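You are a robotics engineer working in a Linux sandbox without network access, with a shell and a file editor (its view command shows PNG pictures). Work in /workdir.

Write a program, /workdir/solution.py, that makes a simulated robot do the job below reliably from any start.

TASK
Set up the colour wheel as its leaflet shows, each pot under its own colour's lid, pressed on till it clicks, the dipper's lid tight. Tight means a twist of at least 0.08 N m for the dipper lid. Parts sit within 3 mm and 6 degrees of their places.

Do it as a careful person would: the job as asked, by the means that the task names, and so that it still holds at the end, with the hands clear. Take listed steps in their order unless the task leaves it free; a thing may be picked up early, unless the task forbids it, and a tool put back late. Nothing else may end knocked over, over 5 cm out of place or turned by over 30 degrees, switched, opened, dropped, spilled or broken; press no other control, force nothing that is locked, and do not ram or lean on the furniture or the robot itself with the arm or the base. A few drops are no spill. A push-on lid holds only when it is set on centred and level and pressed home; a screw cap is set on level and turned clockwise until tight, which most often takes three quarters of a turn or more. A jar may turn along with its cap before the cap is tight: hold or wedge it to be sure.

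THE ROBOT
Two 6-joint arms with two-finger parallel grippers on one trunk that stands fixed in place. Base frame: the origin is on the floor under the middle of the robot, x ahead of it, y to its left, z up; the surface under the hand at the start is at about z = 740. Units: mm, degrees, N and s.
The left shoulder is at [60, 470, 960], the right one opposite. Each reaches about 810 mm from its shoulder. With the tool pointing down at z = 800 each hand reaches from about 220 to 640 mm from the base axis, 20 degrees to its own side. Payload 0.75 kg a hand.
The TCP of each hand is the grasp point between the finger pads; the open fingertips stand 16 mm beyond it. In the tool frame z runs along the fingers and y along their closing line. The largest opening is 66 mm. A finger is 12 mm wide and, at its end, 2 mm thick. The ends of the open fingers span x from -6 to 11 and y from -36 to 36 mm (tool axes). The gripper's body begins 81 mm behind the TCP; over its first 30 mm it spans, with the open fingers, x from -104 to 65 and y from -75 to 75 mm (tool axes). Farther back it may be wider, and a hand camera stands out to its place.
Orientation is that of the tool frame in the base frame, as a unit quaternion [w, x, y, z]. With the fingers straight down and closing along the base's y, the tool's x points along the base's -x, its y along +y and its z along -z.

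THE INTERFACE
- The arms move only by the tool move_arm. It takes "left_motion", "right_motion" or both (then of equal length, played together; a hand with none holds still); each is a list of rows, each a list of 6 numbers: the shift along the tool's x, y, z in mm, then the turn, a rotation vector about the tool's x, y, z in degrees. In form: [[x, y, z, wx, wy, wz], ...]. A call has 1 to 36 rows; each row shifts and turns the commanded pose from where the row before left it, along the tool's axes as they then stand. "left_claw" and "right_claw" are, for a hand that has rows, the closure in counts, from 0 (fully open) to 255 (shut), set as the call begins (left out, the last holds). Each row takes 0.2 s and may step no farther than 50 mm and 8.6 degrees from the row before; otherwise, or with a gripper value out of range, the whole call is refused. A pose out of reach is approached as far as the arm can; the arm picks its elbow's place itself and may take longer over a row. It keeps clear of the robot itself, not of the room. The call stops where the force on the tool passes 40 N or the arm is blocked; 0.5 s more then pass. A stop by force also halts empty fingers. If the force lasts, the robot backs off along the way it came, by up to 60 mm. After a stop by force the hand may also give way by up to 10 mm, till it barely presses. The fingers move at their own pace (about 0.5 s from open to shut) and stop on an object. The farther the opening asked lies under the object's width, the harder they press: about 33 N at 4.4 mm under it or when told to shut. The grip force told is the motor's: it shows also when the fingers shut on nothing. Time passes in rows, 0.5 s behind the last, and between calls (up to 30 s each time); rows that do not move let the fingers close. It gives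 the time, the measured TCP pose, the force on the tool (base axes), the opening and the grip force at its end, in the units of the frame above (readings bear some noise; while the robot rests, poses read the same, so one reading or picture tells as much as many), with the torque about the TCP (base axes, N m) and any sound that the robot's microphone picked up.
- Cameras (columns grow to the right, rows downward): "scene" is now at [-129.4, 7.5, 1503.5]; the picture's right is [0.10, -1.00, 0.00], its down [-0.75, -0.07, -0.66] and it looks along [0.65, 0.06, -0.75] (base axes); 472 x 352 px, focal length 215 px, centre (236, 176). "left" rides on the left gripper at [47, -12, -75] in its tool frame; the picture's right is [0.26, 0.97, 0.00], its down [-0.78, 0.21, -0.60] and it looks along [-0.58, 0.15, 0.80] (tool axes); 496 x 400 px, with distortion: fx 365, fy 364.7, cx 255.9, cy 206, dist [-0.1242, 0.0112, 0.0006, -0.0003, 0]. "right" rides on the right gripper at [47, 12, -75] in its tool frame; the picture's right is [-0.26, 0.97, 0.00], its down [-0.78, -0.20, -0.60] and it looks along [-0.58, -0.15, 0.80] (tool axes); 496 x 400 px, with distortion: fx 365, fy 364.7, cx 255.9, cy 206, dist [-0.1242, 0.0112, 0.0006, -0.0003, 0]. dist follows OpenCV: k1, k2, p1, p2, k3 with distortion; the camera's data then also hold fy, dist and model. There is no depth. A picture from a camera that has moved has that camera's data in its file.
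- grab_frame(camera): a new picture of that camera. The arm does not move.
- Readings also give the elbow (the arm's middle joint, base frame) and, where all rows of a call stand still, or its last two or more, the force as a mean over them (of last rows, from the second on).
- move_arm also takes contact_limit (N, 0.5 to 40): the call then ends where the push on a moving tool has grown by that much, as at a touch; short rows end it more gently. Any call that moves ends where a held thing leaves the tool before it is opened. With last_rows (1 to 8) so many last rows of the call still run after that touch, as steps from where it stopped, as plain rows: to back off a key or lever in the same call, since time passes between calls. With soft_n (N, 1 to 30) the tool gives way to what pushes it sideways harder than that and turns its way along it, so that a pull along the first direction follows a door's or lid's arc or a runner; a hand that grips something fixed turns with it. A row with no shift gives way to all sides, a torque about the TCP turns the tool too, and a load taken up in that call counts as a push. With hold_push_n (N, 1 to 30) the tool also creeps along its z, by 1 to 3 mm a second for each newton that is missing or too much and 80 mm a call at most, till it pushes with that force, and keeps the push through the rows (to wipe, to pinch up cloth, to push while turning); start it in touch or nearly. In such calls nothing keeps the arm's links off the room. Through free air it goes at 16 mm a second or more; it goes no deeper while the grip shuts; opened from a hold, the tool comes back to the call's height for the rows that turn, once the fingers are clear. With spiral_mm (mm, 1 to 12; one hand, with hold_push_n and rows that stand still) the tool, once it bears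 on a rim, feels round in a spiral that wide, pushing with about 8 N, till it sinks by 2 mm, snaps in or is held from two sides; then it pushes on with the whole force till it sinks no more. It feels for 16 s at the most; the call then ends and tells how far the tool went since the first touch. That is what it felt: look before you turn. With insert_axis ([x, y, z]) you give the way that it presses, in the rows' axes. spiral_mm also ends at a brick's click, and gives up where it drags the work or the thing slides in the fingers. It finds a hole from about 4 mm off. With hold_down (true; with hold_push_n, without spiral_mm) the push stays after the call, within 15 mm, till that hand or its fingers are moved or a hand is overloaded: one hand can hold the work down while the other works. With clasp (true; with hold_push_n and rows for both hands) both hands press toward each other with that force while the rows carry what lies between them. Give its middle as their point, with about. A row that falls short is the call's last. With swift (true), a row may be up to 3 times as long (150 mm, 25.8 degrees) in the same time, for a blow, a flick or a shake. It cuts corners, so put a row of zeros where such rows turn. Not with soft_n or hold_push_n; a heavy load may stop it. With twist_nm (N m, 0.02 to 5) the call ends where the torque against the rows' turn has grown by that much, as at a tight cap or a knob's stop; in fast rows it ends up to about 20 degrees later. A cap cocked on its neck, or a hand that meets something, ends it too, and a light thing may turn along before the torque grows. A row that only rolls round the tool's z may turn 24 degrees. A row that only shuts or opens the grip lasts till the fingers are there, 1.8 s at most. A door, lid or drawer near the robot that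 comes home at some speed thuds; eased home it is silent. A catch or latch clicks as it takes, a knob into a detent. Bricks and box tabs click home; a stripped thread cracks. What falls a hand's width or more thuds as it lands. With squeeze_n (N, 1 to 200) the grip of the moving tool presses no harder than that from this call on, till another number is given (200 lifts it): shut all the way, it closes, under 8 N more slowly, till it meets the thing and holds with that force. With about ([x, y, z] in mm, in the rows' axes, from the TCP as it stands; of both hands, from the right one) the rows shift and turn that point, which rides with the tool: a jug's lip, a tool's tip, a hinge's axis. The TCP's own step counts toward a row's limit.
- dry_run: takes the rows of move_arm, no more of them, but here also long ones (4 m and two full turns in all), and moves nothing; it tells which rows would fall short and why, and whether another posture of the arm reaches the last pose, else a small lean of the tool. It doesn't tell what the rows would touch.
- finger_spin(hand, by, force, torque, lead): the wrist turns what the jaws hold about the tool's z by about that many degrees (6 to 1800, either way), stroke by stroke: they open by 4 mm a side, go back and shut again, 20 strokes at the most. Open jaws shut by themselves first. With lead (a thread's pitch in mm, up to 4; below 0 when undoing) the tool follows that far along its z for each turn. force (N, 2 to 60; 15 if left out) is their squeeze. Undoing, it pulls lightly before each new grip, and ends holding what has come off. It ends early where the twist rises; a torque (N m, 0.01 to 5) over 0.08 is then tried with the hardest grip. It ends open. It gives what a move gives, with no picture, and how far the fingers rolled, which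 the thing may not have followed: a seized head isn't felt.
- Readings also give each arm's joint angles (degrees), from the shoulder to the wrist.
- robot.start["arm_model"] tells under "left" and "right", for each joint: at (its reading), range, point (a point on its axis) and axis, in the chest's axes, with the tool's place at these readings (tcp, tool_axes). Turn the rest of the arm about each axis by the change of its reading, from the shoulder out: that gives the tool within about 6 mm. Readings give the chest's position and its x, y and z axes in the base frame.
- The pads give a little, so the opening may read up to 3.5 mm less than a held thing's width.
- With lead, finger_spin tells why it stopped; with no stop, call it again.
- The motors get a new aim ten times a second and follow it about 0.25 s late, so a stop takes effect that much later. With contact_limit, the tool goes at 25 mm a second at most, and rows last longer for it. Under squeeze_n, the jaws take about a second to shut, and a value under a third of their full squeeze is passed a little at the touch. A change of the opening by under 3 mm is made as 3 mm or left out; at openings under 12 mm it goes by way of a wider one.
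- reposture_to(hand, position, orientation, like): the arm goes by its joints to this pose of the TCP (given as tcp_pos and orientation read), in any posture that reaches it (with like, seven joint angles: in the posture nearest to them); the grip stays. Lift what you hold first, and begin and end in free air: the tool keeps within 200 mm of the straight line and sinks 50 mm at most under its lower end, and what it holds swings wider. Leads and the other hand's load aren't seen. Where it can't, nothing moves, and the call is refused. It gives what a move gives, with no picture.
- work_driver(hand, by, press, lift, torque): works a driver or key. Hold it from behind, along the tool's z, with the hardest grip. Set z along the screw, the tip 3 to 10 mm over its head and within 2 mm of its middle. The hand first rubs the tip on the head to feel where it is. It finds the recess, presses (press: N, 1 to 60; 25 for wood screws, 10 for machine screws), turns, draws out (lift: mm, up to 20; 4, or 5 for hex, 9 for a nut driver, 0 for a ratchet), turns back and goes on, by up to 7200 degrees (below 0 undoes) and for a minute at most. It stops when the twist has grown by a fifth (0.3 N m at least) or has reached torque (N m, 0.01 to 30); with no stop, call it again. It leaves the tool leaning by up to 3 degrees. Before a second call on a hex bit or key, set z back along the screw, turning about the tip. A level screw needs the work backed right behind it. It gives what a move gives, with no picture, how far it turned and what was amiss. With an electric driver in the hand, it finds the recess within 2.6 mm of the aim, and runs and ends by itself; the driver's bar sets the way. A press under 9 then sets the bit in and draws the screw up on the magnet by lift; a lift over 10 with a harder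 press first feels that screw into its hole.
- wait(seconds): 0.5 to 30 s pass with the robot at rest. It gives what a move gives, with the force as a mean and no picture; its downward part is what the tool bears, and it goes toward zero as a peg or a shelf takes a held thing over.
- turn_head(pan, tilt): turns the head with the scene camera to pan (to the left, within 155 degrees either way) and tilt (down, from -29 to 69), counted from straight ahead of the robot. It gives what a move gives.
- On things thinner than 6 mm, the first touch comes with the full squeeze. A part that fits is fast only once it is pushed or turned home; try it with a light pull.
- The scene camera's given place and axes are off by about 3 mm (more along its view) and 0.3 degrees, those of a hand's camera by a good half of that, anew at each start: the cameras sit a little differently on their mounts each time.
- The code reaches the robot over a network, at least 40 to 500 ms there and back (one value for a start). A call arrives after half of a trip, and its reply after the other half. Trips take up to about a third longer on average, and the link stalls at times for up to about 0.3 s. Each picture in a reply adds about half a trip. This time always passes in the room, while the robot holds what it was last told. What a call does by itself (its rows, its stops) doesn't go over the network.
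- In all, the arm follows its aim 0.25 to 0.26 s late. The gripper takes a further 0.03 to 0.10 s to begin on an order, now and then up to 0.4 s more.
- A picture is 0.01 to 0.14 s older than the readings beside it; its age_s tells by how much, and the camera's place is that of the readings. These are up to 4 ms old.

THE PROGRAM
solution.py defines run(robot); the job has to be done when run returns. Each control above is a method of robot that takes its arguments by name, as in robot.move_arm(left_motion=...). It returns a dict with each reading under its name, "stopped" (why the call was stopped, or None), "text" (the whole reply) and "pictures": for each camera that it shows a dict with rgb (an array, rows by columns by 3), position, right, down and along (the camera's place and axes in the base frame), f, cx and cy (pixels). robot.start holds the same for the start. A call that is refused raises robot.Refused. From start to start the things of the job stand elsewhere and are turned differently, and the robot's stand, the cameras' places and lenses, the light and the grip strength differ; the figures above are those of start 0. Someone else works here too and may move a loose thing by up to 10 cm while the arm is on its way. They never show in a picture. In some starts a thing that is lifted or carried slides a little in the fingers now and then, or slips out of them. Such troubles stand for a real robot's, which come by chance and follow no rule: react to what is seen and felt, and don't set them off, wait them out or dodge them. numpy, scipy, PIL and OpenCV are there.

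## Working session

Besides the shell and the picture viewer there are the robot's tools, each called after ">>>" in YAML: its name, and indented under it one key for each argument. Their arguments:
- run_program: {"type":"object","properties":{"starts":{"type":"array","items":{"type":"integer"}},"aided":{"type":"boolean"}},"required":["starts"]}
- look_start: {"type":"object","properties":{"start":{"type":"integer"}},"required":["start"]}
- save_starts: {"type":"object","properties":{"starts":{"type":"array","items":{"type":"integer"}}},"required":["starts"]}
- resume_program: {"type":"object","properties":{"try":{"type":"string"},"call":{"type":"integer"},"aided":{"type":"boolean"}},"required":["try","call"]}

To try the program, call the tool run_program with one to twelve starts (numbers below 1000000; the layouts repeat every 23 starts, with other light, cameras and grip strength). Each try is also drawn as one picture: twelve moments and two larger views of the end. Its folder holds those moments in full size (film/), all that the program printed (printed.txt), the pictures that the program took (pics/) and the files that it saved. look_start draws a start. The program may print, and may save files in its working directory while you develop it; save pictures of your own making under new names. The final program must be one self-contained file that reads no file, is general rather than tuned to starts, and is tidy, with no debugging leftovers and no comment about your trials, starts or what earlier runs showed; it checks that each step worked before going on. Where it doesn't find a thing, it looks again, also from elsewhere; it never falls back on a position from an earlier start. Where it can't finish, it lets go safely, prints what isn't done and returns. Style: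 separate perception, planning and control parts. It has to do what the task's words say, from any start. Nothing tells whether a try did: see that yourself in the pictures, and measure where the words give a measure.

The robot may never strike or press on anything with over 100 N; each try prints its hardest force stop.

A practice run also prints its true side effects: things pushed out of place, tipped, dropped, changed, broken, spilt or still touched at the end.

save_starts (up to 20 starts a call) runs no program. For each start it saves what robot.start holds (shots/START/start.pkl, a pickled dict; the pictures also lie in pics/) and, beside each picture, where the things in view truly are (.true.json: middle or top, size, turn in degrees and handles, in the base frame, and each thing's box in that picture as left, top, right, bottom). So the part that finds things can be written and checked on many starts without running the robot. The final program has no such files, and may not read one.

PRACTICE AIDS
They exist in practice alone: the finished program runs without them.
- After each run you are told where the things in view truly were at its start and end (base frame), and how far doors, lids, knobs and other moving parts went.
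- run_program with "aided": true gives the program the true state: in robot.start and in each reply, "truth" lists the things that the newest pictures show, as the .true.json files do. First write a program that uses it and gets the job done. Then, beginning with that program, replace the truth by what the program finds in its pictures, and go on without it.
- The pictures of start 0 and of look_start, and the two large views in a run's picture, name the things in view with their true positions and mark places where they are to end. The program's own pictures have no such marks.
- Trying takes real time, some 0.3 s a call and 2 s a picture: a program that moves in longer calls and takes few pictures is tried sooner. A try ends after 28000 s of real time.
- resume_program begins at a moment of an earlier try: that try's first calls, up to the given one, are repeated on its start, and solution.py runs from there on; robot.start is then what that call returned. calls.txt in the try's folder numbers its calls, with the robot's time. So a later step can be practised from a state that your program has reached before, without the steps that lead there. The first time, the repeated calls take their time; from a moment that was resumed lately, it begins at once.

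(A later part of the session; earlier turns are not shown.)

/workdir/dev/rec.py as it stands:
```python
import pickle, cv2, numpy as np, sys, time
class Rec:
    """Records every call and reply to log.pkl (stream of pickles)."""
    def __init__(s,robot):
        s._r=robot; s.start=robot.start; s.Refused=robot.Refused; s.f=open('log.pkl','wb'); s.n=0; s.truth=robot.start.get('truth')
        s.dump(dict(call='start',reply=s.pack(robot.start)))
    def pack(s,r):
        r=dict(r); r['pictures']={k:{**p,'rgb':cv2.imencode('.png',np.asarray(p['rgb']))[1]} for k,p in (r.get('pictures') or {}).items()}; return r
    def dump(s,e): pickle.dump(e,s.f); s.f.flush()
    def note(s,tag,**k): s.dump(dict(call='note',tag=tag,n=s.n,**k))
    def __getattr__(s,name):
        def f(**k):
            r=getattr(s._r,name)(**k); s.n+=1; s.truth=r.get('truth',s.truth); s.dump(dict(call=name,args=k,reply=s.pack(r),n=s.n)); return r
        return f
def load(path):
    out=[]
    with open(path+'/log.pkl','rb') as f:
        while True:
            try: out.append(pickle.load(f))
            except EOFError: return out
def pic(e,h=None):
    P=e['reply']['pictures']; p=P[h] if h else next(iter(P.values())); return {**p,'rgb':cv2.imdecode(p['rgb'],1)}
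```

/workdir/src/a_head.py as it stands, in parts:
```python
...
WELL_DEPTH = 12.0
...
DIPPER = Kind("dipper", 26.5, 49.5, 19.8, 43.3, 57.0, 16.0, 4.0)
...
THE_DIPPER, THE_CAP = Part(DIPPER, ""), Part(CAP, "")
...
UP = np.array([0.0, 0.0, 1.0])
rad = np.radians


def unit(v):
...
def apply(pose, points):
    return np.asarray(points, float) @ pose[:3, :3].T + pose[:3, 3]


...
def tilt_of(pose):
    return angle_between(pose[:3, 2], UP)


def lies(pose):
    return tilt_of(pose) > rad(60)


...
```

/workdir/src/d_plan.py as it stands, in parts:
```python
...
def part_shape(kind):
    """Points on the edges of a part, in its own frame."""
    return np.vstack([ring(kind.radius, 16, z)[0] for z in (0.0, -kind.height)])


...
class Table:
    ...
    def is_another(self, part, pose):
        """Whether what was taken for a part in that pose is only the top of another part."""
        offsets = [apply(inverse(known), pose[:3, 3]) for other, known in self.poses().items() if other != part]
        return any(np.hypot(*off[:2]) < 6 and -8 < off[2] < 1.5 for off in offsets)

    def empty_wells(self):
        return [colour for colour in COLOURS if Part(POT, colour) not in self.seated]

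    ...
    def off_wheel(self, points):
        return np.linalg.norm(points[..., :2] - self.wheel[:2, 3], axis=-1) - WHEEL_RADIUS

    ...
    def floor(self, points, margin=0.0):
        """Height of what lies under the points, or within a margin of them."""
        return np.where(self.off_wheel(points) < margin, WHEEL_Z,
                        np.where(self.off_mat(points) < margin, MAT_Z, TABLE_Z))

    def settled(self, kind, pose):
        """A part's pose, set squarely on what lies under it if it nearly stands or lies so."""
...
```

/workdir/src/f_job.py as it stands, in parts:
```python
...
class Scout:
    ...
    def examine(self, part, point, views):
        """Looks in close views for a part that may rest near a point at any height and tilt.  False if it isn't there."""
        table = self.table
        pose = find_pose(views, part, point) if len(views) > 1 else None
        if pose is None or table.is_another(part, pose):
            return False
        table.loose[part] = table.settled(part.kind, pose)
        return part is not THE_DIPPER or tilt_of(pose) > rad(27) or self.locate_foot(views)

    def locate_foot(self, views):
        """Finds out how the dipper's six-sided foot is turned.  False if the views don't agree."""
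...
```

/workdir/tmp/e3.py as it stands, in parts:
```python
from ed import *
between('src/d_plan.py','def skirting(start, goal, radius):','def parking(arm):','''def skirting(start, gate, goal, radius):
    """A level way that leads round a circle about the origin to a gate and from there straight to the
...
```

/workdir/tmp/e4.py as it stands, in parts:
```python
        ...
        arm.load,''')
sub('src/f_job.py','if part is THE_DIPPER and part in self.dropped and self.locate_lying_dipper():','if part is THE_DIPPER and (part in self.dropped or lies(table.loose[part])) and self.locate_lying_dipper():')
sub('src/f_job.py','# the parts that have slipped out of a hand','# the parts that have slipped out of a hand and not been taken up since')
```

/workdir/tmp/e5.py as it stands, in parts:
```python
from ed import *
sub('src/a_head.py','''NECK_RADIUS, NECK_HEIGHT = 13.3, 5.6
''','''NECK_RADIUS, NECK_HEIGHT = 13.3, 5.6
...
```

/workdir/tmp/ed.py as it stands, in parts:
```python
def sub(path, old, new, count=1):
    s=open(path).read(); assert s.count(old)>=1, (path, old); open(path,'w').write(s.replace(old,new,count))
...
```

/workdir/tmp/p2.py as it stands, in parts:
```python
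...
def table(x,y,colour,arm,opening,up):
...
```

```bash
cd /workdir && cat src/g_work.py
```

```text
# ======================================================================================
# The job: setting up the wheel
# ======================================================================================

ATTEMPTS = 12
LAID_DOUBT, SEATED_DOUBT = doubt_of(3, 3, 4, 0.01), doubt_of(3, 0.5, 1.5, 0.01)
RESTING_DROPS = (0.5, 3.0)
MOST_TURN = rad(36)
# A load that meets the far edge of its seat jams there, while the near edge leads it in; so it is aimed
# a little short, and feels its way back first.  Steps are away from the shoulder, sideways and up.
SEATING_AIM = np.array([-0.9, 0.0, 0.0])
FEELING_STEPS = np.array([[-1.5, 0, 0], [-1, 1.5, 0], [-1, -1.5, 0], [-2.5, 0, 0], [0.8, 1.5, 0], [0.8, -1.5, 0]])
PRESS_FORCES = (10.0, 17.0, 24.0, 30.0)
SCREW_PUSH, SCREW_SQUEEZE, SCREW_TWIST = 5.0, 22.0, 0.2


class Job(Scout):
    """Carries the parts to the wheel in the leaflet's order and fastens them."""

    def __init__(self, robot):
        super().__init__(robot)
        self.done = []

    def perform(self):
        self.find_table()
        self.calibrate_both()
        self.survey()
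        self.fetch_wheel()
        for part in STEPS * 3:
            if shut_in(self.arms, self.table, part):
                self.carry(part, direct=False)
        for part in STEPS:
            self.install(part)

    def install(self, part):
        for _ in range(ATTEMPTS):
            self.fetch_wheel()
            arm = self.carry(part)
            if arm and self.inspect(arm, part) and self.fasten(arm, part):
                self.done.append(part)
                return
        raise Stuck(f"the {part} would not go into its place")

    def fetch_wheel(self):
        """Draws the wheel nearer if some of its wells are out of reach, after clearing its way."""
        for _ in range(6):
            if seats_in_reach(self.arms, self.table.wheel, rad(36)) or not (drag := plan_drag(self.arms, self.table)):
                return
            if drag.blockers:
                self.carry(drag.blockers[0], direct=False)
            else:
                self.drag_wheel(drag.arm, drag.tool, drag.shift)
                self.find_wheel(drag.arm)

    def drag_wheel(self, arm, tool, shift):
        """Sets the shut fingers into a well and draws the wheel along, making up for what the arm lags."""
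        table, wheel = self.table, self.table.wheel
        if not (self.travel(arm, backed(tool, STANDOFF), 0.0) and self.update_wheel(arm, arm.view(), wheel)):
            return
        tool = table.wheel @ inverse(wheel) @ tool
        arm.move(shifted(tool, 25 * UP), shifted(tool, 12 * UP), speed=60.0)
        arm.settle(shifted(tool, 12 * UP), TIP, level=2.0)
        lag = np.zeros(3)
        for goal in (shifted(tool, share * shift) for share in (0.0, 0.5, 0.8, 1.0, 1.0)):
            if not arm.move(shifted(goal, lag), speed=25.0, learn=False):
                break
            lag = np.clip(lag + 0.8 * (goal[:3, 3] - arm.pose[:3, 3]) * [1, 1, 0], -30, 30)
        table.wheel = shifted(table.wheel, (arm.pose[:3, 3] - tool[:3, 3]) * [1, 1, 0] - WELL_SLACK * unit(shift))
        arm.move(shifted(arm.pose, -5 * unit(shift)), shifted(arm.pose, 30 * UP - 8 * unit(shift)), speed=40.0)

    def carry(self, part, direct=True):
        """Makes one move with a loose part.  Gives the arm if that has left it in its seat."""
        table = self.table
        self.locate(part)
        move = plan_move(self.arms, table, part, direct)
        if move.arm is None:
            if direct:
                self.make_room(part)
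            return None
        try:
            if self.pick(move.arm, part, move.grasp):
                if move.goal is None and self.seat(move.arm):
                    return move.arm
                self.set_down(move.arm, move.goal)
        except Slipped:
            middle = middle_of(part.kind, move.arm.pose @ move.arm.held)
            table.loose[part] = frame(np.eye(3), np.r_[middle[:2], table.floor(middle) + part.kind.height])
            move.arm.load = None
            self.unsure.add(part)
        return None

    def make_room(self, part):
        other = blocker_of(self.arms, self.table, part)
        if other is None:
            raise Stuck(f"no hand can take the {part} to its place")
        self.carry(other, direct=False)

    def pick(self, arm, part, grasp):
        """Takes hold of a loose part.  False if it is not where it was, or not in the grip."""
        table, kind = self.table, part.kind
        if not self.travel(arm, backed(table.loose[part] @ grasp, STANDOFF), kind.opening):
            return False
        self.unsure.add(part)
        if (pose := recognise(arm.view(), part, table.loose[part])) is None:
            return False
        table.loose[part], tool = pose, pose @ grasp
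        if not arm.move(backed(tool, 15), tool, speed=60.0):
            return False
        arm.settle(tool, TIP, level=1.2, tries=3)
        arm.grip(0.0)
        if abs(arm.opening - kind.width) > 3:
            self.let_go(arm, kind)
            return False
        self.unsure.remove(part)
        arm.heard = ""
        arm.load, arm.held = part, inverse(arm.pose) @ table.loose.pop(part)
        arm.held[1, 3] = 0.0
        return True

    def let_go(self, arm, kind):
        arm.load = None
        arm.relax()
        arm.grip(kind.opening)
        arm.move(backed(arm.pose, STANDOFF), speed=70.0)

    def hover(self, arm, tool):
        """Brings the load above its place of release and sees how it sits in the fingers.  Gives the view."""
        for _ in range(3):
            if self.travel(arm, hovering(tool)):
                break
        return self.view_load(arm)

    def view_load(self, arm):
        view = arm.view()
        if (seen := recognise_held(view, arm.load, arm.pose, arm.pose @ arm.held)) is not None:
            arm.held = inverse(arm.pose) @ seen
        return view

    def lower(self, arm, tool, entry=None):
        """Lowers the load straight down.  If it enters something `entry` mm above the end, the aim is
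        set right just before and just after that.  Gives how far short of the end it stays."""
        foot = apply(arm.held, -arm.load.kind.height * UP)
        above = shifted(tool, ((entry or 4.0) + 2.5) * UP)
        arm.move(shifted(tool, (HOVER - 5) * UP), above, speed=60.0)
        arm.settle(above, foot, level=0.9 if entry else 2.0)
        if entry:
            inside = shifted(tool, (entry - 1.5) * UP)
            arm.move(inside, speed=20.0, learn=False)
            arm.settle(inside, foot, level=0.6, height=2.5, tries=3, learn=False)
        arm.move(tool, speed=20.0, learn=False)
        return arm.pose[2, 3] - tool[2, 3]

    def set_down(self, arm, goal=None):
        """Stands the load on the given spot or on another free one; failing that, lays it down as it is."""
        table, part = self.table, arm.load
        for spot in [goal] * (goal is not None) + table.free_spots(part):
            if (tool := plan_release(arm, table, spot, RESTING_DROPS)) is None:
                continue
            self.hover(arm, tool)
            if (tool := plan_release(arm, table, spot, RESTING_DROPS, MOST_TURN)) is not None:
                self.lower(arm, tool)
                break
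        else:
            if (tool := plan_riddance(arm, table)) is None or not self.travel(arm, tool):
                raise Stuck(f"there is no place to put the {part} down")
            spot = levelled(arm.pose @ arm.held, MAT_Z + part.kind.height)
        if tilt_of(arm.pose @ arm.held) > rad(10):
            self.unsure.add(part)
        table.loose[part] = frame(spot[:3, :3], np.r_[(arm.pose @ arm.held)[:2, 3], spot[2, 3]])
        self.let_go(arm, part.kind)

    def seat(self, arm):
        """Lays the load into its seat and lets go of it.  False if it is still in the hand."""
        table, part, base = self.table, arm.load, base_of(arm.load)
        depth = part.kind.height - {LID: LID_LAID, CAP: CAP_LAID}[part.kind] if base else WELL_DEPTH
        drops = (-1.0,) if base else (1.0, 3.5, MOST_DROP)
        wheel_sure = False
        for _ in range(4):
            if (tool := plan_release(arm, table, table.seat(part), drops)) is None:
                break
            if not self.check_seat(arm, self.hover(arm, tool)) and not wheel_sure:
                self.find_wheel(arm)
                wheel_sure = True
                continue
            seat, wheel_sure = table.seat(part), False
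            if (tool := plan_release(arm, table, seat, drops, MOST_TURN)) is None:
                continue
            if self.insert(arm, tool, depth - ((tool @ arm.held)[2, 3] - seat[2, 3])):
                table.seated[part] = inverse(table.wheel) @ seat
                self.let_go(arm, part.kind)
                return True
        return False

    def insert(self, arm, tool, way_in):
        """Lowers the load into its seat.  True if it is upright and far enough in to slide home when let go."""
        kind, height = arm.load.kind, (tool @ arm.held)[2, 3]
        if kind is CAP:
            self.lower(arm, tool, way_in)
            self.wiggle(arm, tool, np.vstack([ring(2.0, 6)[0], ring(2.0, 6)[0][:1]]))
            return True
        tool = shifted(tool, arm.bearing() @ SEATING_AIM)
        caught = 0.6 * way_in if kind is LID else way_in - 1.2
        if self.lower(arm, tool, way_in) < (caught if kind is DIPPER else 0.6 * way_in):
            return True
        self.wiggle(arm, tool, FEELING_STEPS @ arm.bearing().T)
        self.view_load(arm)
        pose = arm.pose @ arm.held
        return pose[2, 3] - height < caught and tilt_of(pose) < rad(4.5)

    def check_seat(self, arm, view):
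        """Brings the wheel, and the part that a lid is to close, up to date from a close view."""
        table, base = self.table, base_of(arm.load)
        found = self.update_wheel(arm, view, table.wheel, (12, 6, 3, 2))
        view = view.without([apply(arm.pose, points) for points in arm.load_shape()])
        if base and (seen := recognise(view, base, table.wheel @ table.seated[base], SEATED_DOUBT)) is not None:
            table.seated[base] = inverse(table.wheel) @ seen
            return True
        return found

    def wiggle(self, arm, tool, steps):
        """Feels for the way in, bearing down lightly, with a load that has landed on an edge."""
        start = arm.pose[2, 3]
        lightly = shifted(tool, max(0.0, start - 5.5 - tool[2, 3]) * UP)
        for step in steps:
            arm.follow([arm.chain.solve(shifted(lightly, step))], learn=False)
            if arm.pose[2, 3] < start - 2.5:
                break
        arm.move(tool, speed=20.0, learn=False)

    def inspect(self, arm, part):
        """Whether a part that has just been let go sits well in its seat; if not, it counts as loose.
        Where the first look leaves a doubt, as it does with the shiny dipper, the wheel and the part
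        are sought afresh."""
        table, view, post = self.table, arm.view(), arm.pose
        self.update_wheel(arm, view, table.wheel)
        seat = table.seat(part)
        pose = recognise(view, part, seat, LAID_DOUBT)
        if pose is not None and sits(pose, seat) and part is not THE_DIPPER:
            pose = fit_part(view, part.kind, frame(seat[:3, :3], np.r_[pose[:2, 3], seat[2, 3]]), 2.0, SEATED_DOUBT).pose
        else:
            self.find_wheel(arm)
            self.unseat(part, table.seat(part) if pose is None else pose)
            self.locate(part)
            if not (sits(table.loose[part], table.seat(part)) and self.travel(arm, post)):
                return False
            pose = levelled(table.loose.pop(part), seat[2, 3])
        table.seated[part] = inverse(table.wheel) @ pose
        return True

    def unseat(self, part, pose):
        del self.table.seated[part]
        self.table.loose[part] = pose

    def fasten(self, arm, part):
        fast = self.press(arm, part) if part.kind is LID else self.screw() if part.kind is CAP else True
        if not fast:
            self.unseat(part, self.table.wheel @ self.table.seated[part])
        return fast

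    def press(self, arm, part):
        """Presses on a lid's middle with the shut fingers' lower corner till it snaps."""
        top, rotation = (self.table.wheel @ self.table.seated[part])[:3, 3], arm.pose[:3, :3]
        corner = TIP + np.clip(-25 * rotation[2, 0], -5, 5) * np.array([1.0, 0.0, 0.0])
        tool = frame(rotation, top - rotation @ corner)
        if "snap" not in arm.heard:
            arm.grip(0.0)
            arm.move(shifted(tool, 12 * UP), shifted(tool, 3 * UP), speed=50.0)
            arm.settle(shifted(tool, 3 * UP), corner)
            arm.move(shifted(tool, -2 * UP), speed=15.0, learn=False)
            angles = arm.angles
            for force in PRESS_FORCES:
                if not arm.send([arm.pushing(angles, corner, force - less) for less in (4, 2, 0)]) or "snap" in arm.heard:
                    break
            arm.move(shifted(arm.pose, 12 * UP), backed(tool, STANDOFF - 8), speed=60.0, learn=False)
        return "snap" in arm.heard

    def screw(self):
        """Turns the dipper's lid clockwise, stroke by stroke, till it resists and sits low and level."""
        table = self.table
        for _ in range(5):
            cap = table.wheel @ table.seated[THE_CAP]
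            arm, tools = plan_strokes(self.arms, table, cap)
            if arm is None or not self.travel(arm, backed(tools[0], STANDOFF)):
                return False
            arm.move(backed(tools[0], 15), speed=60.0)
            tight = any(self.stroke(arm, [shifted(tool, -0.7 * count * UP) for tool in tools]) for count in range(3))
            arm.move(backed(arm.pose, STANDOFF), speed=70.0)
            view = arm.view()
            self.update_wheel(arm, view, table.wheel)
            cap = recognise(view, THE_CAP, cap, doubt_of(2, 3, 3, 0.01))
            if cap is None or tilt_of(cap) > rad(5):
                return False
            table.seated[THE_CAP] = inverse(table.wheel) @ cap
            if tight and table.seated[THE_CAP][2, 3] < DIPPER.height - WELL_DEPTH + CAP_HOME + 1.8:
                return True
        return False

    def stroke(self, arm, tools):
        """Goes back round the lid with open jaws, grips it and turns it.  True if it resists."""
        nearest = int(np.argmin([np.linalg.norm(step_between(arm.pose, tool)[3:]) for tool in tools]))
        arm.move(*tools[nearest::-3], tools[0], speed=150.0)
        arm.settle(tools[0], TIP, level=1.2, height=1.0, tries=3)
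        arm.grip(0.0, SCREW_SQUEEZE)
        path = [arm.chain.solve(tool) for tool in tools]
        commands = [arm.pushing(angles, TIP, SCREW_PUSH, np.sign(angles - before) * [1, 0, 0, 1, 0, 1])
                    for before, angles in zip(path, path[1:])]
        arm.send(commands, twist_nm=SCREW_TWIST)
        tight = "torque grew" in str(arm.reply["stopped"]) and abs(arm.opening - CAP.width) < 3
        arm.relax()
        arm.grip(FULL_OPENING)
        return tight

    def finish(self):
        """Puts down whatever a hand still holds, and takes the hands out of the way."""
        for arm in self.arms:
            if arm.load:
                with suppress(Stuck, Slipped):
                    self.set_down(arm)
                arm.load = None
            self.park(arm)


def run(robot):
    job = Job(robot)
    try:
        job.perform()
    except (Stuck, robot.Refused) as trouble:
        print(f"Stopped: {trouble}.")
        print("Not done:", ", ".join(str(part) for part in STEPS if part not in job.done))
    job.finish()
```

```bash
cd /workdir && cat src/c_tumbled.py src/e_arm.py
```

```text
# ======================================================================================
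# Perception: a part that may rest in any way
# ======================================================================================

AXES = np.vstack([UP, -UP, *(np.sin(tilt) * ring(1.0, round(24 * np.sin(tilt)))[0] + np.cos(tilt) * UP
                             for tilt in rad(np.arange(15, 166, 15)))])


def edge_support(view, edges, outline, pose, shifts):
    """How well a view's edges run along a posed outline, summed over it, for each of some shifts in pixels."""
    pixels, ahead = (view.project(apply(pose, outline.points + step * outline.along)) for step in (0.0, 0.1))
    across = (unit(ahead - pixels) @ [1, -1j]) ** 2
    weights = np.c_[across.real, across.imag].ravel().astype(np.float32)
    return view.sample(np.float32(pixels) + np.float32(shifts)[:, None], edges).reshape(len(shifts), -1) @ weights


def likely_poses(views, kind, middles, axes, offsets):
    """For each of some middles and axes of a part, the pose at one of the offsets that the edges in the
    views support best; the likeliest first."""
    fields = [cv2.GaussianBlur(np.dstack([field.real, field.imag]).astype(np.float32), (0, 0), 1.5)
              for field in (edge_field(view.image, view.open) for view in views)]
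    found = []
    for middle in middles:
        shifts = [view.project(middle + offsets) - view.project(middle) for view in views]
        for axis in axes:
            pose = stance(middle + kind.height / 2 * axis, axis)
            outlines = [OUTLINES[kind](view, pose) for view in views]
            support = sum(edge_support(view, edges, outline, pose, shift)
                          for view, edges, outline, shift in zip(views, fields, outlines, shifts))
            found.append((np.max(support) / (sum(len(outline.points) for outline in outlines) + 20),
                          shifted(pose, offsets[np.argmax(support)])))
    return [pose for _, pose in sorted(found, key=lambda one: -one[0])]


def skin(kind):
    """Patches on a pot or a lid: their points, their normals and whether they are coloured or white."""
    def top(radius, coloured):
        return ring(radius, 12)[0], UP, coloured

    def bottom(radius, coloured):
        return ring(radius, 12, -min(kind.height, PAINT_DEPTH))[0], -UP, coloured

    return {LID: (top(4, True), top(9, True), top(14.5, False), (*ring(LID.radius, 24, -5.0), False),
                  bottom(4, False), bottom(9, False), bottom(15, False)),
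            POT: (top(4, True), top(8, True), (*ring(NECK_RADIUS, 36, -3.0), False),
                  (*ring(PAINT_RADIUS, 24, -10.0), True), (*ring(PAINT_RADIUS, 24, -19.0), True),
                  bottom(7, True), bottom(12.5, True)),
            CAP: (top(8, True), top(20, True), bottom(8, True), bottom(20, True))}[kind]


def like_part(part, hsv, strictness=0.0):
    """Which pixels have a part's own colour, judged with a strictness from 0 to 1."""
    hue, saturation, value = np.moveaxis(hsv, -1, 0)
    if part is THE_CAP:
        return value < 120 - 60 * strictness
    return (saturation > 0.15 + 0.5 * strictness) & (colour_index(hue) == COLOURS.index(part.colour))


def like_white(hsv, strictness=0.0):
    return (hsv[..., 1] < 0.3) & (hsv[..., 2] > 80 + 160 * strictness)


def colour_share(views, part, pose):
    """The share of a part's surface that shows its colour, or white, where it should."""
    if part is THE_DIPPER:
        return 1.0
    right = []
    for view in views:
        eye = apply(inverse(pose), view.eye)
        for points, normals, coloured in skin(part.kind):
            shown = points[(unit(eye - points) * normals).sum(1) > 0.5]
            for hsv in map(hsv_of, colours_at(view, pose, shown) if len(shown) else ()):
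                right.append(like_part(part, hsv) if coloured else like_white(hsv))
    return np.sum(right) / (len(right) + 1)


def hollowness(view, pose):
    """How much the shade changes from the middle of the dipper lid's end that faces a camera to its far wall."""
    near, rise = facing(view, pose)
    far = np.array([turn_z(angle) @ -near for angle in rad(np.arange(-50, 51, 10))])
    shades = [colours_at(view, pose, radius * far - (rise < 0) * CAP.height * UP) for radius in (8.0, 13.0, 18.0, 19.5)]
    return np.ptp([np.log(np.median(shade) + 5) for shade in shades]) if min(map(len, shades)) > 3 else 0.0


def right_way_round(views, pose):
    """The pose of the dipper's lid, whose outline is the same either way up, with its hollow end below its top."""
    rises = [facing(view, pose)[1] for view in views]
    votes = sum(rise * np.sign(0.4 - hollowness(view, pose)) for view, rise in zip(views, rises))
    return pose if votes > 0 else pose @ upside_down(CAP)


def find_pose(views, part, middle):
    """The pose of a part whose middle is within about 20 mm of a point and which may be turned any way;
    None if the views agree on none."""
    def merit(fit):
        return fit.matched * fit.share * colour_share(views, part, fit.pose) ** 2

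    kind, axes, fits = part.kind, AXES, []
    for reach, pitch, spans in ((21, 3.0, (8, 5, 3, 2)), (9, 1.0, (4, 3, 2))):
        offsets = np.vstack([square_grid(reach, pitch).reshape(-1, 3) + rise * UP for rise in np.arange(-reach, reach + 1, pitch)])
        guesses = likely_poses(views, kind, [middle], [axis for axis in axes if kind is not DIPPER or axis[2] > -0.3], offsets)
        fit = max([*fits, *(fit_outline(views, guess, OUTLINES[kind], spans, doubt_of(4, 4, 10, 10), slack=1.2)
                            for rank, guess in enumerate(guesses) if rank < 14 or abs(guess[2, 2]) > 0.99)], key=merit)
        fits, middle = [fit], middle_of(kind, fit.pose)
        axes = [UP, -UP, fit.pose[:3, 2], *unit(ring(0.2, 8, 1.0)[0]) @ fit.pose[:3, :3].T]
    least_share = 0.47 if kind is DIPPER and lies(fit.pose) else 0.6
    if fit.matched < 60 or fit.share < least_share or colour_share(views, part, fit.pose) < 0.62:
        return None
    return right_way_round(views, fit.pose) if kind is CAP else fit.pose


def traces_of(view, table, part):
    """Points at which a view shows something that may be a part, turned any way."""
    if part is THE_DIPPER:
        middles = view.on_level(view.centre, MAT_Z) + square_grid(120, 40.0).reshape(-1, 3)
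        middles[:, 2] = table.floor(middles) + HEX_APOTHEM
        poses = likely_poses([view], DIPPER, middles[table.holds(middles)], ring(1.0, 36)[0], square_grid(20, 2.0).reshape(-1, 3))
        return [middle_of(DIPPER, pose) for pose in poses[:2]]
    hsv = cv2.cvtColor(cv2.GaussianBlur(view.image, (0, 0), 0.7), cv2.COLOR_RGB2HSV)
    areas = np.array([0.6, 6.0]) * part.kind.radius ** 2
    pixels = patches(view, [like_part(part, hsv, strictness) for strictness in np.linspace(1, 0, 5)], areas, WHEEL_Z)
    if part.kind is LID:
        others = [apply(pose, part_shape(other.kind)) for other, pose in table.poses().items() if other != part]
        pixels += patches(view.without(others), [like_white(hsv, strictness) for strictness in np.linspace(1, 0, 9)], areas, WHEEL_Z)
    return [point for pixel in pixels if table.holds(point := standing_at(view, table, pixel, part.kind.radius))]


# ======================================================================================
# Control: one arm
# ======================================================================================

SAG = rad([0.0, 0.5, 0.0, 0.0, 0.0, 0.0])
SPARE = rad([5.0, 0.7, 5.0, 5.0, 5.0, 5.0])
STIFFNESS = 1000 * np.array([60.0, 240.0, 250.0, 25.0, 110.0, 10.0])
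MOST_ERROR = np.r_[[4.0] * 3, [rad(0.8)] * 3]


def read_pose(reply, hand):
    w, x, y, z = reply[hand + "_orientation"]
    return frame(Rotation.from_quat([x, y, z, w]).as_matrix(), reply[hand + "_tcp_pos"])


def claw_for(opening):
    return int(np.clip(round(np.interp(opening, (0, 14, 56.2, FULL_OPENING), (255, 200, 40, 0))), 0, 255))


class Slipped(Exception):
    """The load has left the fingers."""


class Arm:
    """Moves an arm to true poses.  Its joints stick and lag, so the aim of each is led past
    its goal by an amount that is learnt on the way."""

    def __init__(self, robot, hand):
        self.robot, self.hand = robot, hand
        self.side = 1 if hand == "left" else -1
        self._read_model(robot.start)
        self.chain = self.read_chain
        picture = robot.start["pictures"][hand]
        self.mount = inverse(read_pose(robot.start, hand)) @ camera_pose(picture)
        self.heard = ""
        self.load, self.held = None, np.eye(4)  # the part in the hand, and its pose in the tool's frame
        self._take(robot.start)
        self.command = self.read_chain.pose(self.angles)
        self.bias = np.zeros(6)
        self.play = rad([0.28, 0.75, 0.35, 0.15, 0.2, 0.28])

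    def _read_model(self, start):
        model = start["arm_model"][self.hand]
        chest = frame(np.array(start.get("chest axes", np.eye(3)), float).T, start.get("chest position", (0, 0, 960)))
        self.joints = [j for j, (low, high) in enumerate(model["range"]) if high > low]
        points = apply(chest, model["point"])[self.joints]
        tool = chest @ frame(nearest_rotation(np.array(model["tool_axes"]).T), model["tcp"])
        corners = np.array([points[1], points[2], points[4], tool[:3, 3]])
        self.read_chain = Chain(points[1], np.linalg.norm(np.diff(corners, axis=0), axis=1))
        angles = self.read_chain.solve(tool)
        axes = np.array(model["axis"])[self.joints] @ chest[:3, :3].T
        self.senses = np.sign((self.read_chain.links(angles)[0] * axes).sum(1))
        self.origins = angles - self.senses * rad(model["at"])[self.joints]
        self.limits = np.sort(self.origins[:, None] + self.senses[:, None] * rad(model["range"])[self.joints], 1)

    def _take(self, reply):
        """Takes over a reply's readings; the tool's pose refines the coarse joint angles."""
        self.reply = reply
        self.heard += str(reply.get("heard", ""))
        self.opening = reply[self.hand + "_gripper_width"]
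        angles = self.origins + self.senses * rad(reply[self.hand + "_joint angles"])[self.joints]
        weights = np.r_[[1 / 0.12] * 3, [1 / rad(0.05)] * 3]
        slopes = self.read_chain.jacobian(angles) * weights[:, None]
        error = step_between(self.read_chain.pose(angles), read_pose(reply, self.hand)) * weights
        self.angles = angles + np.linalg.solve(slopes.T @ slopes + np.eye(6) / rad(0.04) ** 2, slopes.T @ error)

    @property
    def pose(self):
        return self.chain.pose(self.angles)

    def reaches(self, pose, bend=rad(16)):
        """Whether the arm reaches a pose with its elbow and wrist bent and no joint at its end."""
        angles = self.chain.solve(pose)
        return bool(angles[2] > bend and angles[4] > rad(9) and abs(angles[3]) < rad(130)
                    and (angles > self.limits[:, 0] + SPARE).all() and (angles < self.limits[:, 1] - SPARE).all())

    def load_shape(self):
        """A list of the load's points in the tool's frame; empty without a load."""
        return [apply(self.held, part_shape(self.load.kind))] if self.load else []

    def shape(self):
        """Points over the hand and its load, in the tool's frame."""
        return np.vstack([hand_shape(FULL_OPENING)[0], *self.load_shape()])

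    def picture(self):
        return self.robot.grab_frame(camera=self.hand)["pictures"][self.hand]

    def view(self, picture=None):
        """A new view from the hand's camera, with the fingers marked as covering it."""
        view = View(picture or self.picture(), self.pose @ self.mount)
        view.hide_fingers(self.pose, self.opening)
        return view

    def send(self, commands, rest=0, opening=None, **options):
        """Plays a list of commanded poses, one row each, then rests for some rows.  False if
        the arm was stopped or fell short."""
        poses = [self.command]
        for goal in commands:
            start, step = poses[-1], step_between(poses[-1], goal)
            count = int(max(np.linalg.norm(step[:3]) / 48, np.linalg.norm(step[3:]) / rad(8.3))) + 1
            poses += [nudged(start, step * (k + 1) / count) for k in range(count)]
        poses += [poses[-1]] * rest
        if opening is not None:
            options[self.hand + "_claw"] = claw_for(opening)
        for first in range(0, len(poses) - 1, 36):
            part = poses[first:first + 37]
            steps = [inverse(a) @ b for a, b in zip(part, part[1:])]
            rows = [np.r_[s[:3, 3], np.degrees(turn_of(s[:3, :3]))].round(4).tolist() for s in steps]
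            self._take(self.robot.move_arm(**{self.hand + "_motion": rows}, **options))
            halted = self.reply["stopped"] or "out of reach" in self.reply["text"]
            self.command = self.read_chain.pose(self.angles) if halted else part[-1]
            if self.load and self.opening < self.load.kind.width - 4:
                raise Slipped()
            if halted:
                return False
        return True

    def command_for(self, angles, way):
        """The command that brings the joints to these angles, each coming that way (-1, 0, 1)."""
        return nudged(self.read_chain.pose(angles + way * self.play - SAG), self.bias)

    def levers(self, angles, point):
        """How a point of the tool moves with each joint."""
        slopes = self.chain.jacobian(angles)
        return slopes[:3] + np.cross(slopes[3:].T, self.chain.pose(angles)[:3, :3] @ point).T

    def pushing(self, angles, point, force, way=np.zeros(6)):
        """The command with which a point of the tool, held up at these angles, pushes down with
        a force.  The shoulder is on its way down; the other joints come the given way."""
        give = self.levers(angles, point).T @ (-force * UP) / STIFFNESS
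        return self.command_for(angles + give, np.where(np.arange(6) == 1, 1.0, way))

    def grip(self, opening, squeeze=200.0):
        self.send([], rest=4, opening=opening, squeeze_n=squeeze)

    def relax(self):
        """Eases the push off whatever the hand bears on, without lifting the hand."""
        step = step_between(self.command, self.pushing(self.angles, TIP, 0.0))
        self.send([nudged(self.command, share * step) for share in (0.35, 0.7, 1.0)])

    def bearing(self):
        """The rotation about the upright whose x points from the shoulder to the tool."""
        return turn_z(heading(self.pose[:3, 3] - self.chain.shoulder))

    def lead(self, path):
        """Commands that draw the sticking joints along a list of joint angles, and the way in
        which each joint goes last."""
        commands, at, way = [], self.angles, np.zeros(6)
        for angles in path:
            moves = np.abs(angles - at) > rad(0.03)
            way = np.where(moves, np.sign(angles - at), way)
            at = np.where(moves, angles, at)
            commands.append(self.command_for(at, way))
        return commands, way

    def trace(self, goals, speed):
        """Joint angles, a row apart, along straight lines through the goals at `speed` mm/s."""
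        path, start = [], self.pose
        for goal in goals:
            step = step_between(start, goal)
            length = max(np.linalg.norm(step[:3]), 250 * np.linalg.norm(step[3:]))
            count = int(length / (0.2 * speed)) + 1
            shares = np.arange(1, count + 1) / count
            if goal is goals[-1] and length / count > 5:
                shares = np.r_[shares[:-1], 1 - np.array([0.45, 0.15, 0.0]) / count]
            path += [self.chain.solve(nudged(start, step * share)) for share in shares]
            start = goal
        return path

    def follow(self, path, learn=True, **options):
        commands, way = self.lead(path)
        done = self.send(commands, **options)
        if done and learn:
            error = step_between(self.pose, self.chain.pose(path[-1]))
            self.bias = self.bias + 0.3 * np.clip(error, -MOST_ERROR, MOST_ERROR)
            levers = self.chain.jacobian(self.angles)[:3, :2]
            self.play[:2] += 0.15 * way[:2] * np.clip(error[:3] @ levers / (levers ** 2).sum(0), -0.006, 0.006)
        return done

    def move(self, *goals, speed=150.0, **options):
        """Moves through the goals in free air."""
        return self.follow(self.trace(goals, speed), **options)

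    def settle(self, goal, point=np.zeros(3), level=0.7, height=1.5, tries=6, learn=True):
        """Homes in on a goal till a point of the tool is within the bounds.  Gives what is left."""
        for attempt in range(tries + 1):
            error = apply(goal, point) - apply(self.pose, point)
            if attempt == tries or (np.hypot(*error[:2]) < level and abs(error[2]) < height):
                return error
            levers = self.levers(self.angles, point)
            joints = [0, 1, 4]
            change = np.zeros(6)
            change[joints] = np.linalg.solve(levers[:, joints], error)
            if np.abs(step_between(self.chain.pose(self.angles + change), goal)[3:]).max() < rad(1.0):
                self.follow([self.angles + change], learn)
            else:
                self.move(goal, speed=40.0, learn=learn)
```

```bash
cd /workdir && cat tmp/st.py tmp/ed.py dev/x_drop.py && cat dev/hook.py && cat tmp/r2.py
```

```text
from v import *
def state(run,call):
    L=load('runs/'+run); st=dict(L[0]['reply']); st['pictures']={k:pic(L[0],k) for k in st['pictures']}
    class P: start=st
    job=Job(P); S=[e for e in L if e['call']=='note' and e['tag']=='state' and e['n']<=call][-1]['state']
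    for a,sv in zip(job.arms,S['arms']):
        c=sv['chain']; a.chain=Chain(c['shoulder'],c['lengths'],c['zeros']); a.mount=sv['mount']; a.angles=sv['angles']
    t=job.table=Table(S['mat'],S['wheel']); t.loose={STEPS[k]:v for k,v in S['loose'].items()}; t.seated={STEPS[k]:v for k,v in S['seated'].items()}
    return job
def sub(path, old, new, count=1):
    s=open(path).read(); assert s.count(old)>=1, (path, old); open(path,'w').write(s.replace(old,new,count))
def between(path, start, end, new):
    s=open(path).read(); a=s.index(start); b=s.index(end,a) if end else len(s); open(path,'w').write(s[:a]+new+s[b:])

import random
DROP = [None]
_send = Arm.send
def _dropping_send(self, commands, rest=0, opening=None, **options):
    if self.load and DROP[0] is not None and len(commands) > 3:
        if DROP[0] >= len(commands): DROP[0] -= len(commands)
        else:
            k = DROP[0]; DROP[0] = None
            load, self.load = self.load, None
            if k: _send(self, commands[:k])
            at = self.pose[:3, 3]
            _send(self, commands[k:k + 3], opening=load.kind.opening + 6)
            log('note DROP', str(load), at, *truth_of(load))
            self.load = load
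            raise Slipped()
    return _send(self, commands, rest, opening, **options)
Arm.send = _dropping_send
_install = Job.install
def _trying_install(self, part):
    DROP[0] = random.randrange(6, 26) if random.random() < 0.7 else None
    if base_of(part) and base_of(part) not in self.done: return
    try: _install(self, part)
    except Stuck as e:
        print('stuck', part, e); log('note STUCK', e, *truth_of(part))
        if part is THE_DIPPER: raise
Job.install = _trying_install


import sys, time, pickle, functools, traceback
sys.path.insert(0, '/workdir/dev')
from rec import Rec
np.set_printoptions(precision=1, suppress=True, linewidth=200)
TAG = ['']
ROBOT = [None]
TRACE = open('trace.txt', 'w', buffering=1)
DEPTH = [0]
def log(*a): print('%4d' % ROBOT[0].n, ' ' * DEPTH[0], *a, file=TRACE)
_view = Arm.view
def _logged_view(self, picture=None):
    v = _view(self, picture)
    self.robot.note(TAG[0] or sys._getframe(1).f_code.co_name, hand=self.hand, camera=v.pose, tool=self.pose, opening=self.opening)
    return v
Arm.view = _logged_view

def part_named(name):
    if name == 'water dipper': return THE_DIPPER
    if name == 'dipper lid': return THE_CAP
    w = name.split()
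    if name.endswith('paint pot'): return Part(POT, w[0])
    if name.endswith('pot lid'): return Part(LID, w[0])

def true_pose(e):
    p = part_named(e['name']); t = rad(e['tilt']); ax = np.array([-np.sin(t), 0, np.cos(t)])
    c = np.array(e['centre'], float)
    if t < 0.05: return frame(turn_z(rad(e['yaw'])), [c[0], c[1], e['foot_top_z'][0] + p.kind.height])
    return stance(c + ax * p.kind.height / 2, ax)

def show(x):
    if isinstance(x, Arm): return x.hand[0].upper()
    if isinstance(x, Part): return str(x)
    if isinstance(x, Kind): return x.name
    if isinstance(x, Move): return 'Move(%.1f %s lean %s goal %s)' % (x.cost, show(x.arm), x.arm and round(np.degrees(np.arccos(-x.grasp[2, 2])) * np.sign(x.grasp[2, 0] * -1)), show(x.goal))
    if isinstance(x, np.ndarray) and x.shape == (4, 4): return '%s<%.1f@%.0f' % (x[:3, 3], np.degrees(tilt_of(x)), np.degrees(heading(x[:3, 2])))
    if isinstance(x, (float, np.floating)): return '%.2f' % x
    if isinstance(x, tuple): return '(' + ' '.join(show(y) for y in x) + ')'
    if isinstance(x, (View, Table, list, Scout)): return ''
    return str(x)

def truth_of(part):
    return [(e['centre'], e['tilt'], e['yaw']) for e in ROBOT[0].truth or [] if part_named(e['name']) == part]

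def traced(f, enter=True):
    @functools.wraps(f)
    def g(*a, **k):
        head = f.__name__ + ' ' + ' '.join(filter(None, (show(x) for x in a)))
        if enter: log('>', head); DEPTH[0] += 1
        try: r = f(*a, **k)
        finally: DEPTH[0] -= enter
        log('<', f.__name__ if enter else head, '=', show(r), *(truth_of(a[1]) if f.__name__ in ('recognise', 'find_pose') else ()))
        return r
    return g

for name in ('install', 'carry', 'make_room', 'seat', 'set_down', 'screw', 'press', 'survey', 'calibrate_both', 'drag_wheel', 'review', 'turn_over'):
    if hasattr(Job, name): setattr(Job, name, traced(getattr(Job, name)))
for name in ('pick', 'hover', 'lower', 'inspect', 'stroke', 'find_wheel', 'locate', 'locate_foot', 'locate_closely', 'locate_lying_dipper', 'insert', 'check_seat', 'let_go'):
    if hasattr(Job, name): setattr(Job, name, traced(getattr(Job, name), False))
recognise, orient_dipper, find_pose = traced(recognise, False), traced(orient_dipper, False), traced(find_pose, False)
_traces_of = traces_of
def traces_of(view, table, part):
    r = _traces_of(view, table, part); log('traces', len(r), *truth_of(part)); return r
Arm.settle = traced(Arm.settle, False)
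_held = recognise_held
def recognise_held(view, part, tool, guess):
    r = _held(view, part, tool, guess); log('< recognise', part, show(guess), '=', show(r), *truth_of(part)); return r
_wiggle = Job.wiggle
def _logged_wiggle(self, arm, tool, steps):
    _wiggle(self, arm, tool, steps); log('< wiggled = %.2f' % (arm.pose[2, 3] - tool[2, 3]))
Job.wiggle = _logged_wiggle
_plan_move = plan_move
def plan_move(arms, table, part, direct=True):
    m = _plan_move(arms, table, part, direct); log('plan', str(part), show(table.loose[part]), show(m)); return m
_take = Arm._take
def _logged_take(self, reply):
    _take(self, reply)
    if reply.get('stopped') or reply.get('heard'): log('!!', self.hand, reply.get('stopped'), reply.get('heard'), self.pose[:3, 3], reply[self.hand + '_force'], reply[self.hand + '_moment'], self.opening)
Arm._take = _logged_take
_slip = Slipped.__init__
def _logged_slip(self, *a):
    _slip(self, *a); log('SLIP')
Slipped.__init__ = _logged_slip
_update = Scout.update_wheel
def _logged_update(self, *a, **k):
    old = self.table.wheel; ok = _update(self, *a, **k)
    log('wheel', ok, step_between(old, self.table.wheel)[:3], '%.1f' % np.degrees(step_between(old, self.table.wheel)[5])); return ok
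Scout.update_wheel = _logged_update

def snapshot(job):
    state = {k: v for k, v in job.__dict__.items() if k not in ('robot', 'arms', 'out', 'table')}
    arms = [{k: (v.__dict__ if isinstance(v, Chain) else v) for k, v in a.__dict__.items() if k not in ('robot', 'reply', 'load')} for a in job.arms]
    t = job.table
    return dict(arms=arms, out=[a.hand for a in job.out], done=[STEPS.index(p) for p in job.done], mat=t.mat, wheel=t.wheel,
                loose={STEPS.index(p): v for p, v in t.loose.items()}, seated={STEPS.index(p): v for p, v in t.seated.items()})
_carry = Job.carry
def _saved_carry(self, part, *a, **k):
    self.robot.note('state', part=STEPS.index(part), state=snapshot(self)); return _carry(self, part, *a, **k)
Job.carry = _saved_carry

_run = run
def run(robot):
    ROBOT[0] = robot = Rec(robot)
    t0 = time.process_time()
    try: _run(robot)
    except Exception: log(traceback.format_exc()); print(traceback.format_exc()[-600:])
    print('calls', robot.n, 'cpu %.0f' % (time.process_time() - t0))
import re,sys,glob,numpy as np
sys.path.insert(0,'dev'); from rec import load
rows=[]
for f in sorted(sum([glob.glob('runs/%s*/trace.txt'%a) for a in sys.argv[1:]],[])):
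    L=load(f[:-10]); S=[e for e in L if e['call']=='note' and e['tag']=='state']
    lines=open(f).read().split('\n')
    for i,l in enumerate(lines):
        m=re.match(r'\s*(\d+)\s+note DROP (.*?) \[(.*?)\](.*)',l)
        if not m: continue
        n=int(m[1]); p=np.array(m[3].split(),float); w=[e for e in S if e['n']<=n][-1]['state']['wheel'][:2,3]
        rest='\n'.join(lines[i:]).split('> install')[0]
        name=m[2].replace('pot','paint pot').replace(' lid',' pot lid').replace('dipper pot lid','dipper lid'); name='water dipper' if name=='dipper' else name
        T=[t for e in L if e.get('n',0)>n and e['call']=='grab_frame' and e['n']<n+30 for t in e['reply'].get('truth') or [] if t['name']==name][:1]
        off=np.linalg.norm(p[:2]-w)-102
        rows.append((off,' '.join([f[14:-10],'@%d'%n,m[2].ljust(10),'off %3.0f'%off,'z %.0f'%p[2],*['went %3.0f off %3.0f tilt %3d z %d'%(np.linalg.norm(np.array(t['centre'][:2])-p[:2]),np.linalg.norm(np.array(t['centre'][:2])-w)-102,t['tilt'],t['centre'][2]) for t in T],'x%d'%rest.count('> carry'),'STUCK' if 'STUCK' in rest else ''])))
for _,r in sorted(rows): print(r)
```

```bash
cd /workdir && cat > tmp/e1.py <<'EOF'
from ed import *
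sub('src/d_plan.py','''    def empty_wells(self):''','''    def sinks(self, kind, pose):
        """Whether a part in that pose would reach deeper than what lies under it allows."""
        points = apply(pose, part_shape(kind))
        return (points[:, 2] < self.floor(points, -4.0) - WELL_DEPTH * (self.off_wheel(points) < 0) - 4).any()

    def empty_wells(self):''')
sub('src/f_job.py','''        if pose is None or table.is_another(part, pose):
            return False
        table.loose[part] = table.settled(part.kind, pose)
        return part is not THE_DIPPER or tilt_of(pose) > rad(27) or self.locate_foot(views)''','''        if pose is None or table.is_another(part, pose) or table.sinks(part.kind, pose):
            return False
        table.loose[part] = table.settled(part.kind, pose)
        return part is not THE_DIPPER or tilt_of(pose) > TIPPED or self.locate_foot(views)''')
sub('src/c_tumbled.py','''    least_share = 0.47 if kind is DIPPER and lies(fit.pose) else 0.6
''','''    least_share = 0.48 if tilt_of(fit.pose) > TIPPED else 0.6
''')
sub('src/a_head.py','''rad = np.radians
''','''rad = np.radians
TIPPED = rad(12)
''')
EOF
python3 tmp/e1.py && dev/build.sh hook.py x_drop.py; grep -n "rad(12)\|rad(27)" src/*.py; for r in 23 24 25 26 28 34; do grep -n "STUCK" runs/035_start$r/trace.txt | cut -c1-220; done
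```

```text
src/a_head.py:87:TIPPED = rad(12)
src/c_parts.py:82:    if tilt_of(pose) > rad(27):
src/c_parts.py:316:    if part.kind is DIPPER and tilt_of(guess) < rad(12):
185: 362  note STUCK no hand can take the pink pot to its place ([424.0, 142.0, 767.0], 90, -45.0)
307: 524  note STUCK no hand can take the yellow pot to its place ([548.0, 87.0, 784.0], 90, -81.0)
153: 308  note STUCK no hand can take the pink pot to its place ([376.0, 92.0, 755.0], 90, -175.0)
314: 630  note STUCK the red pot could not be found ([206.0, -160.0, 17.0], 180, 109.0)
513: 990  note STUCK the red pot could not be found ([342.0, 44.0, 755.0], 90, -75.0)
1087:2227  note STUCK the purple lid could not be found ([162.0, -116.0, 745.0], 0, 58.0)
1120:2276  note STUCK no hand can take the orange lid to its place ([566.0, -87.0, 766.0], 42, -161.0)
199: 385  note STUCK no hand can take the pink pot to its place ([464.0, 109.0, 780.0], 82, -84.0)
311: 523  note STUCK no hand can take the yellow pot to its place ([577.0, 58.0, 780.0], 81, -45.0)
836:1471  note STUCK the blue pot would not go into its place ([355.0, 112.0, 755.0], 90, 149.0)
283: 486  note STUCK the pink pot could not be found ([109.0, -40.0, 155.0], 90, -18.0)
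188: 518  note STUCK no hand can take the dipper to its place ([511.0, -41.0, 789.0], 23, -148.0)
```

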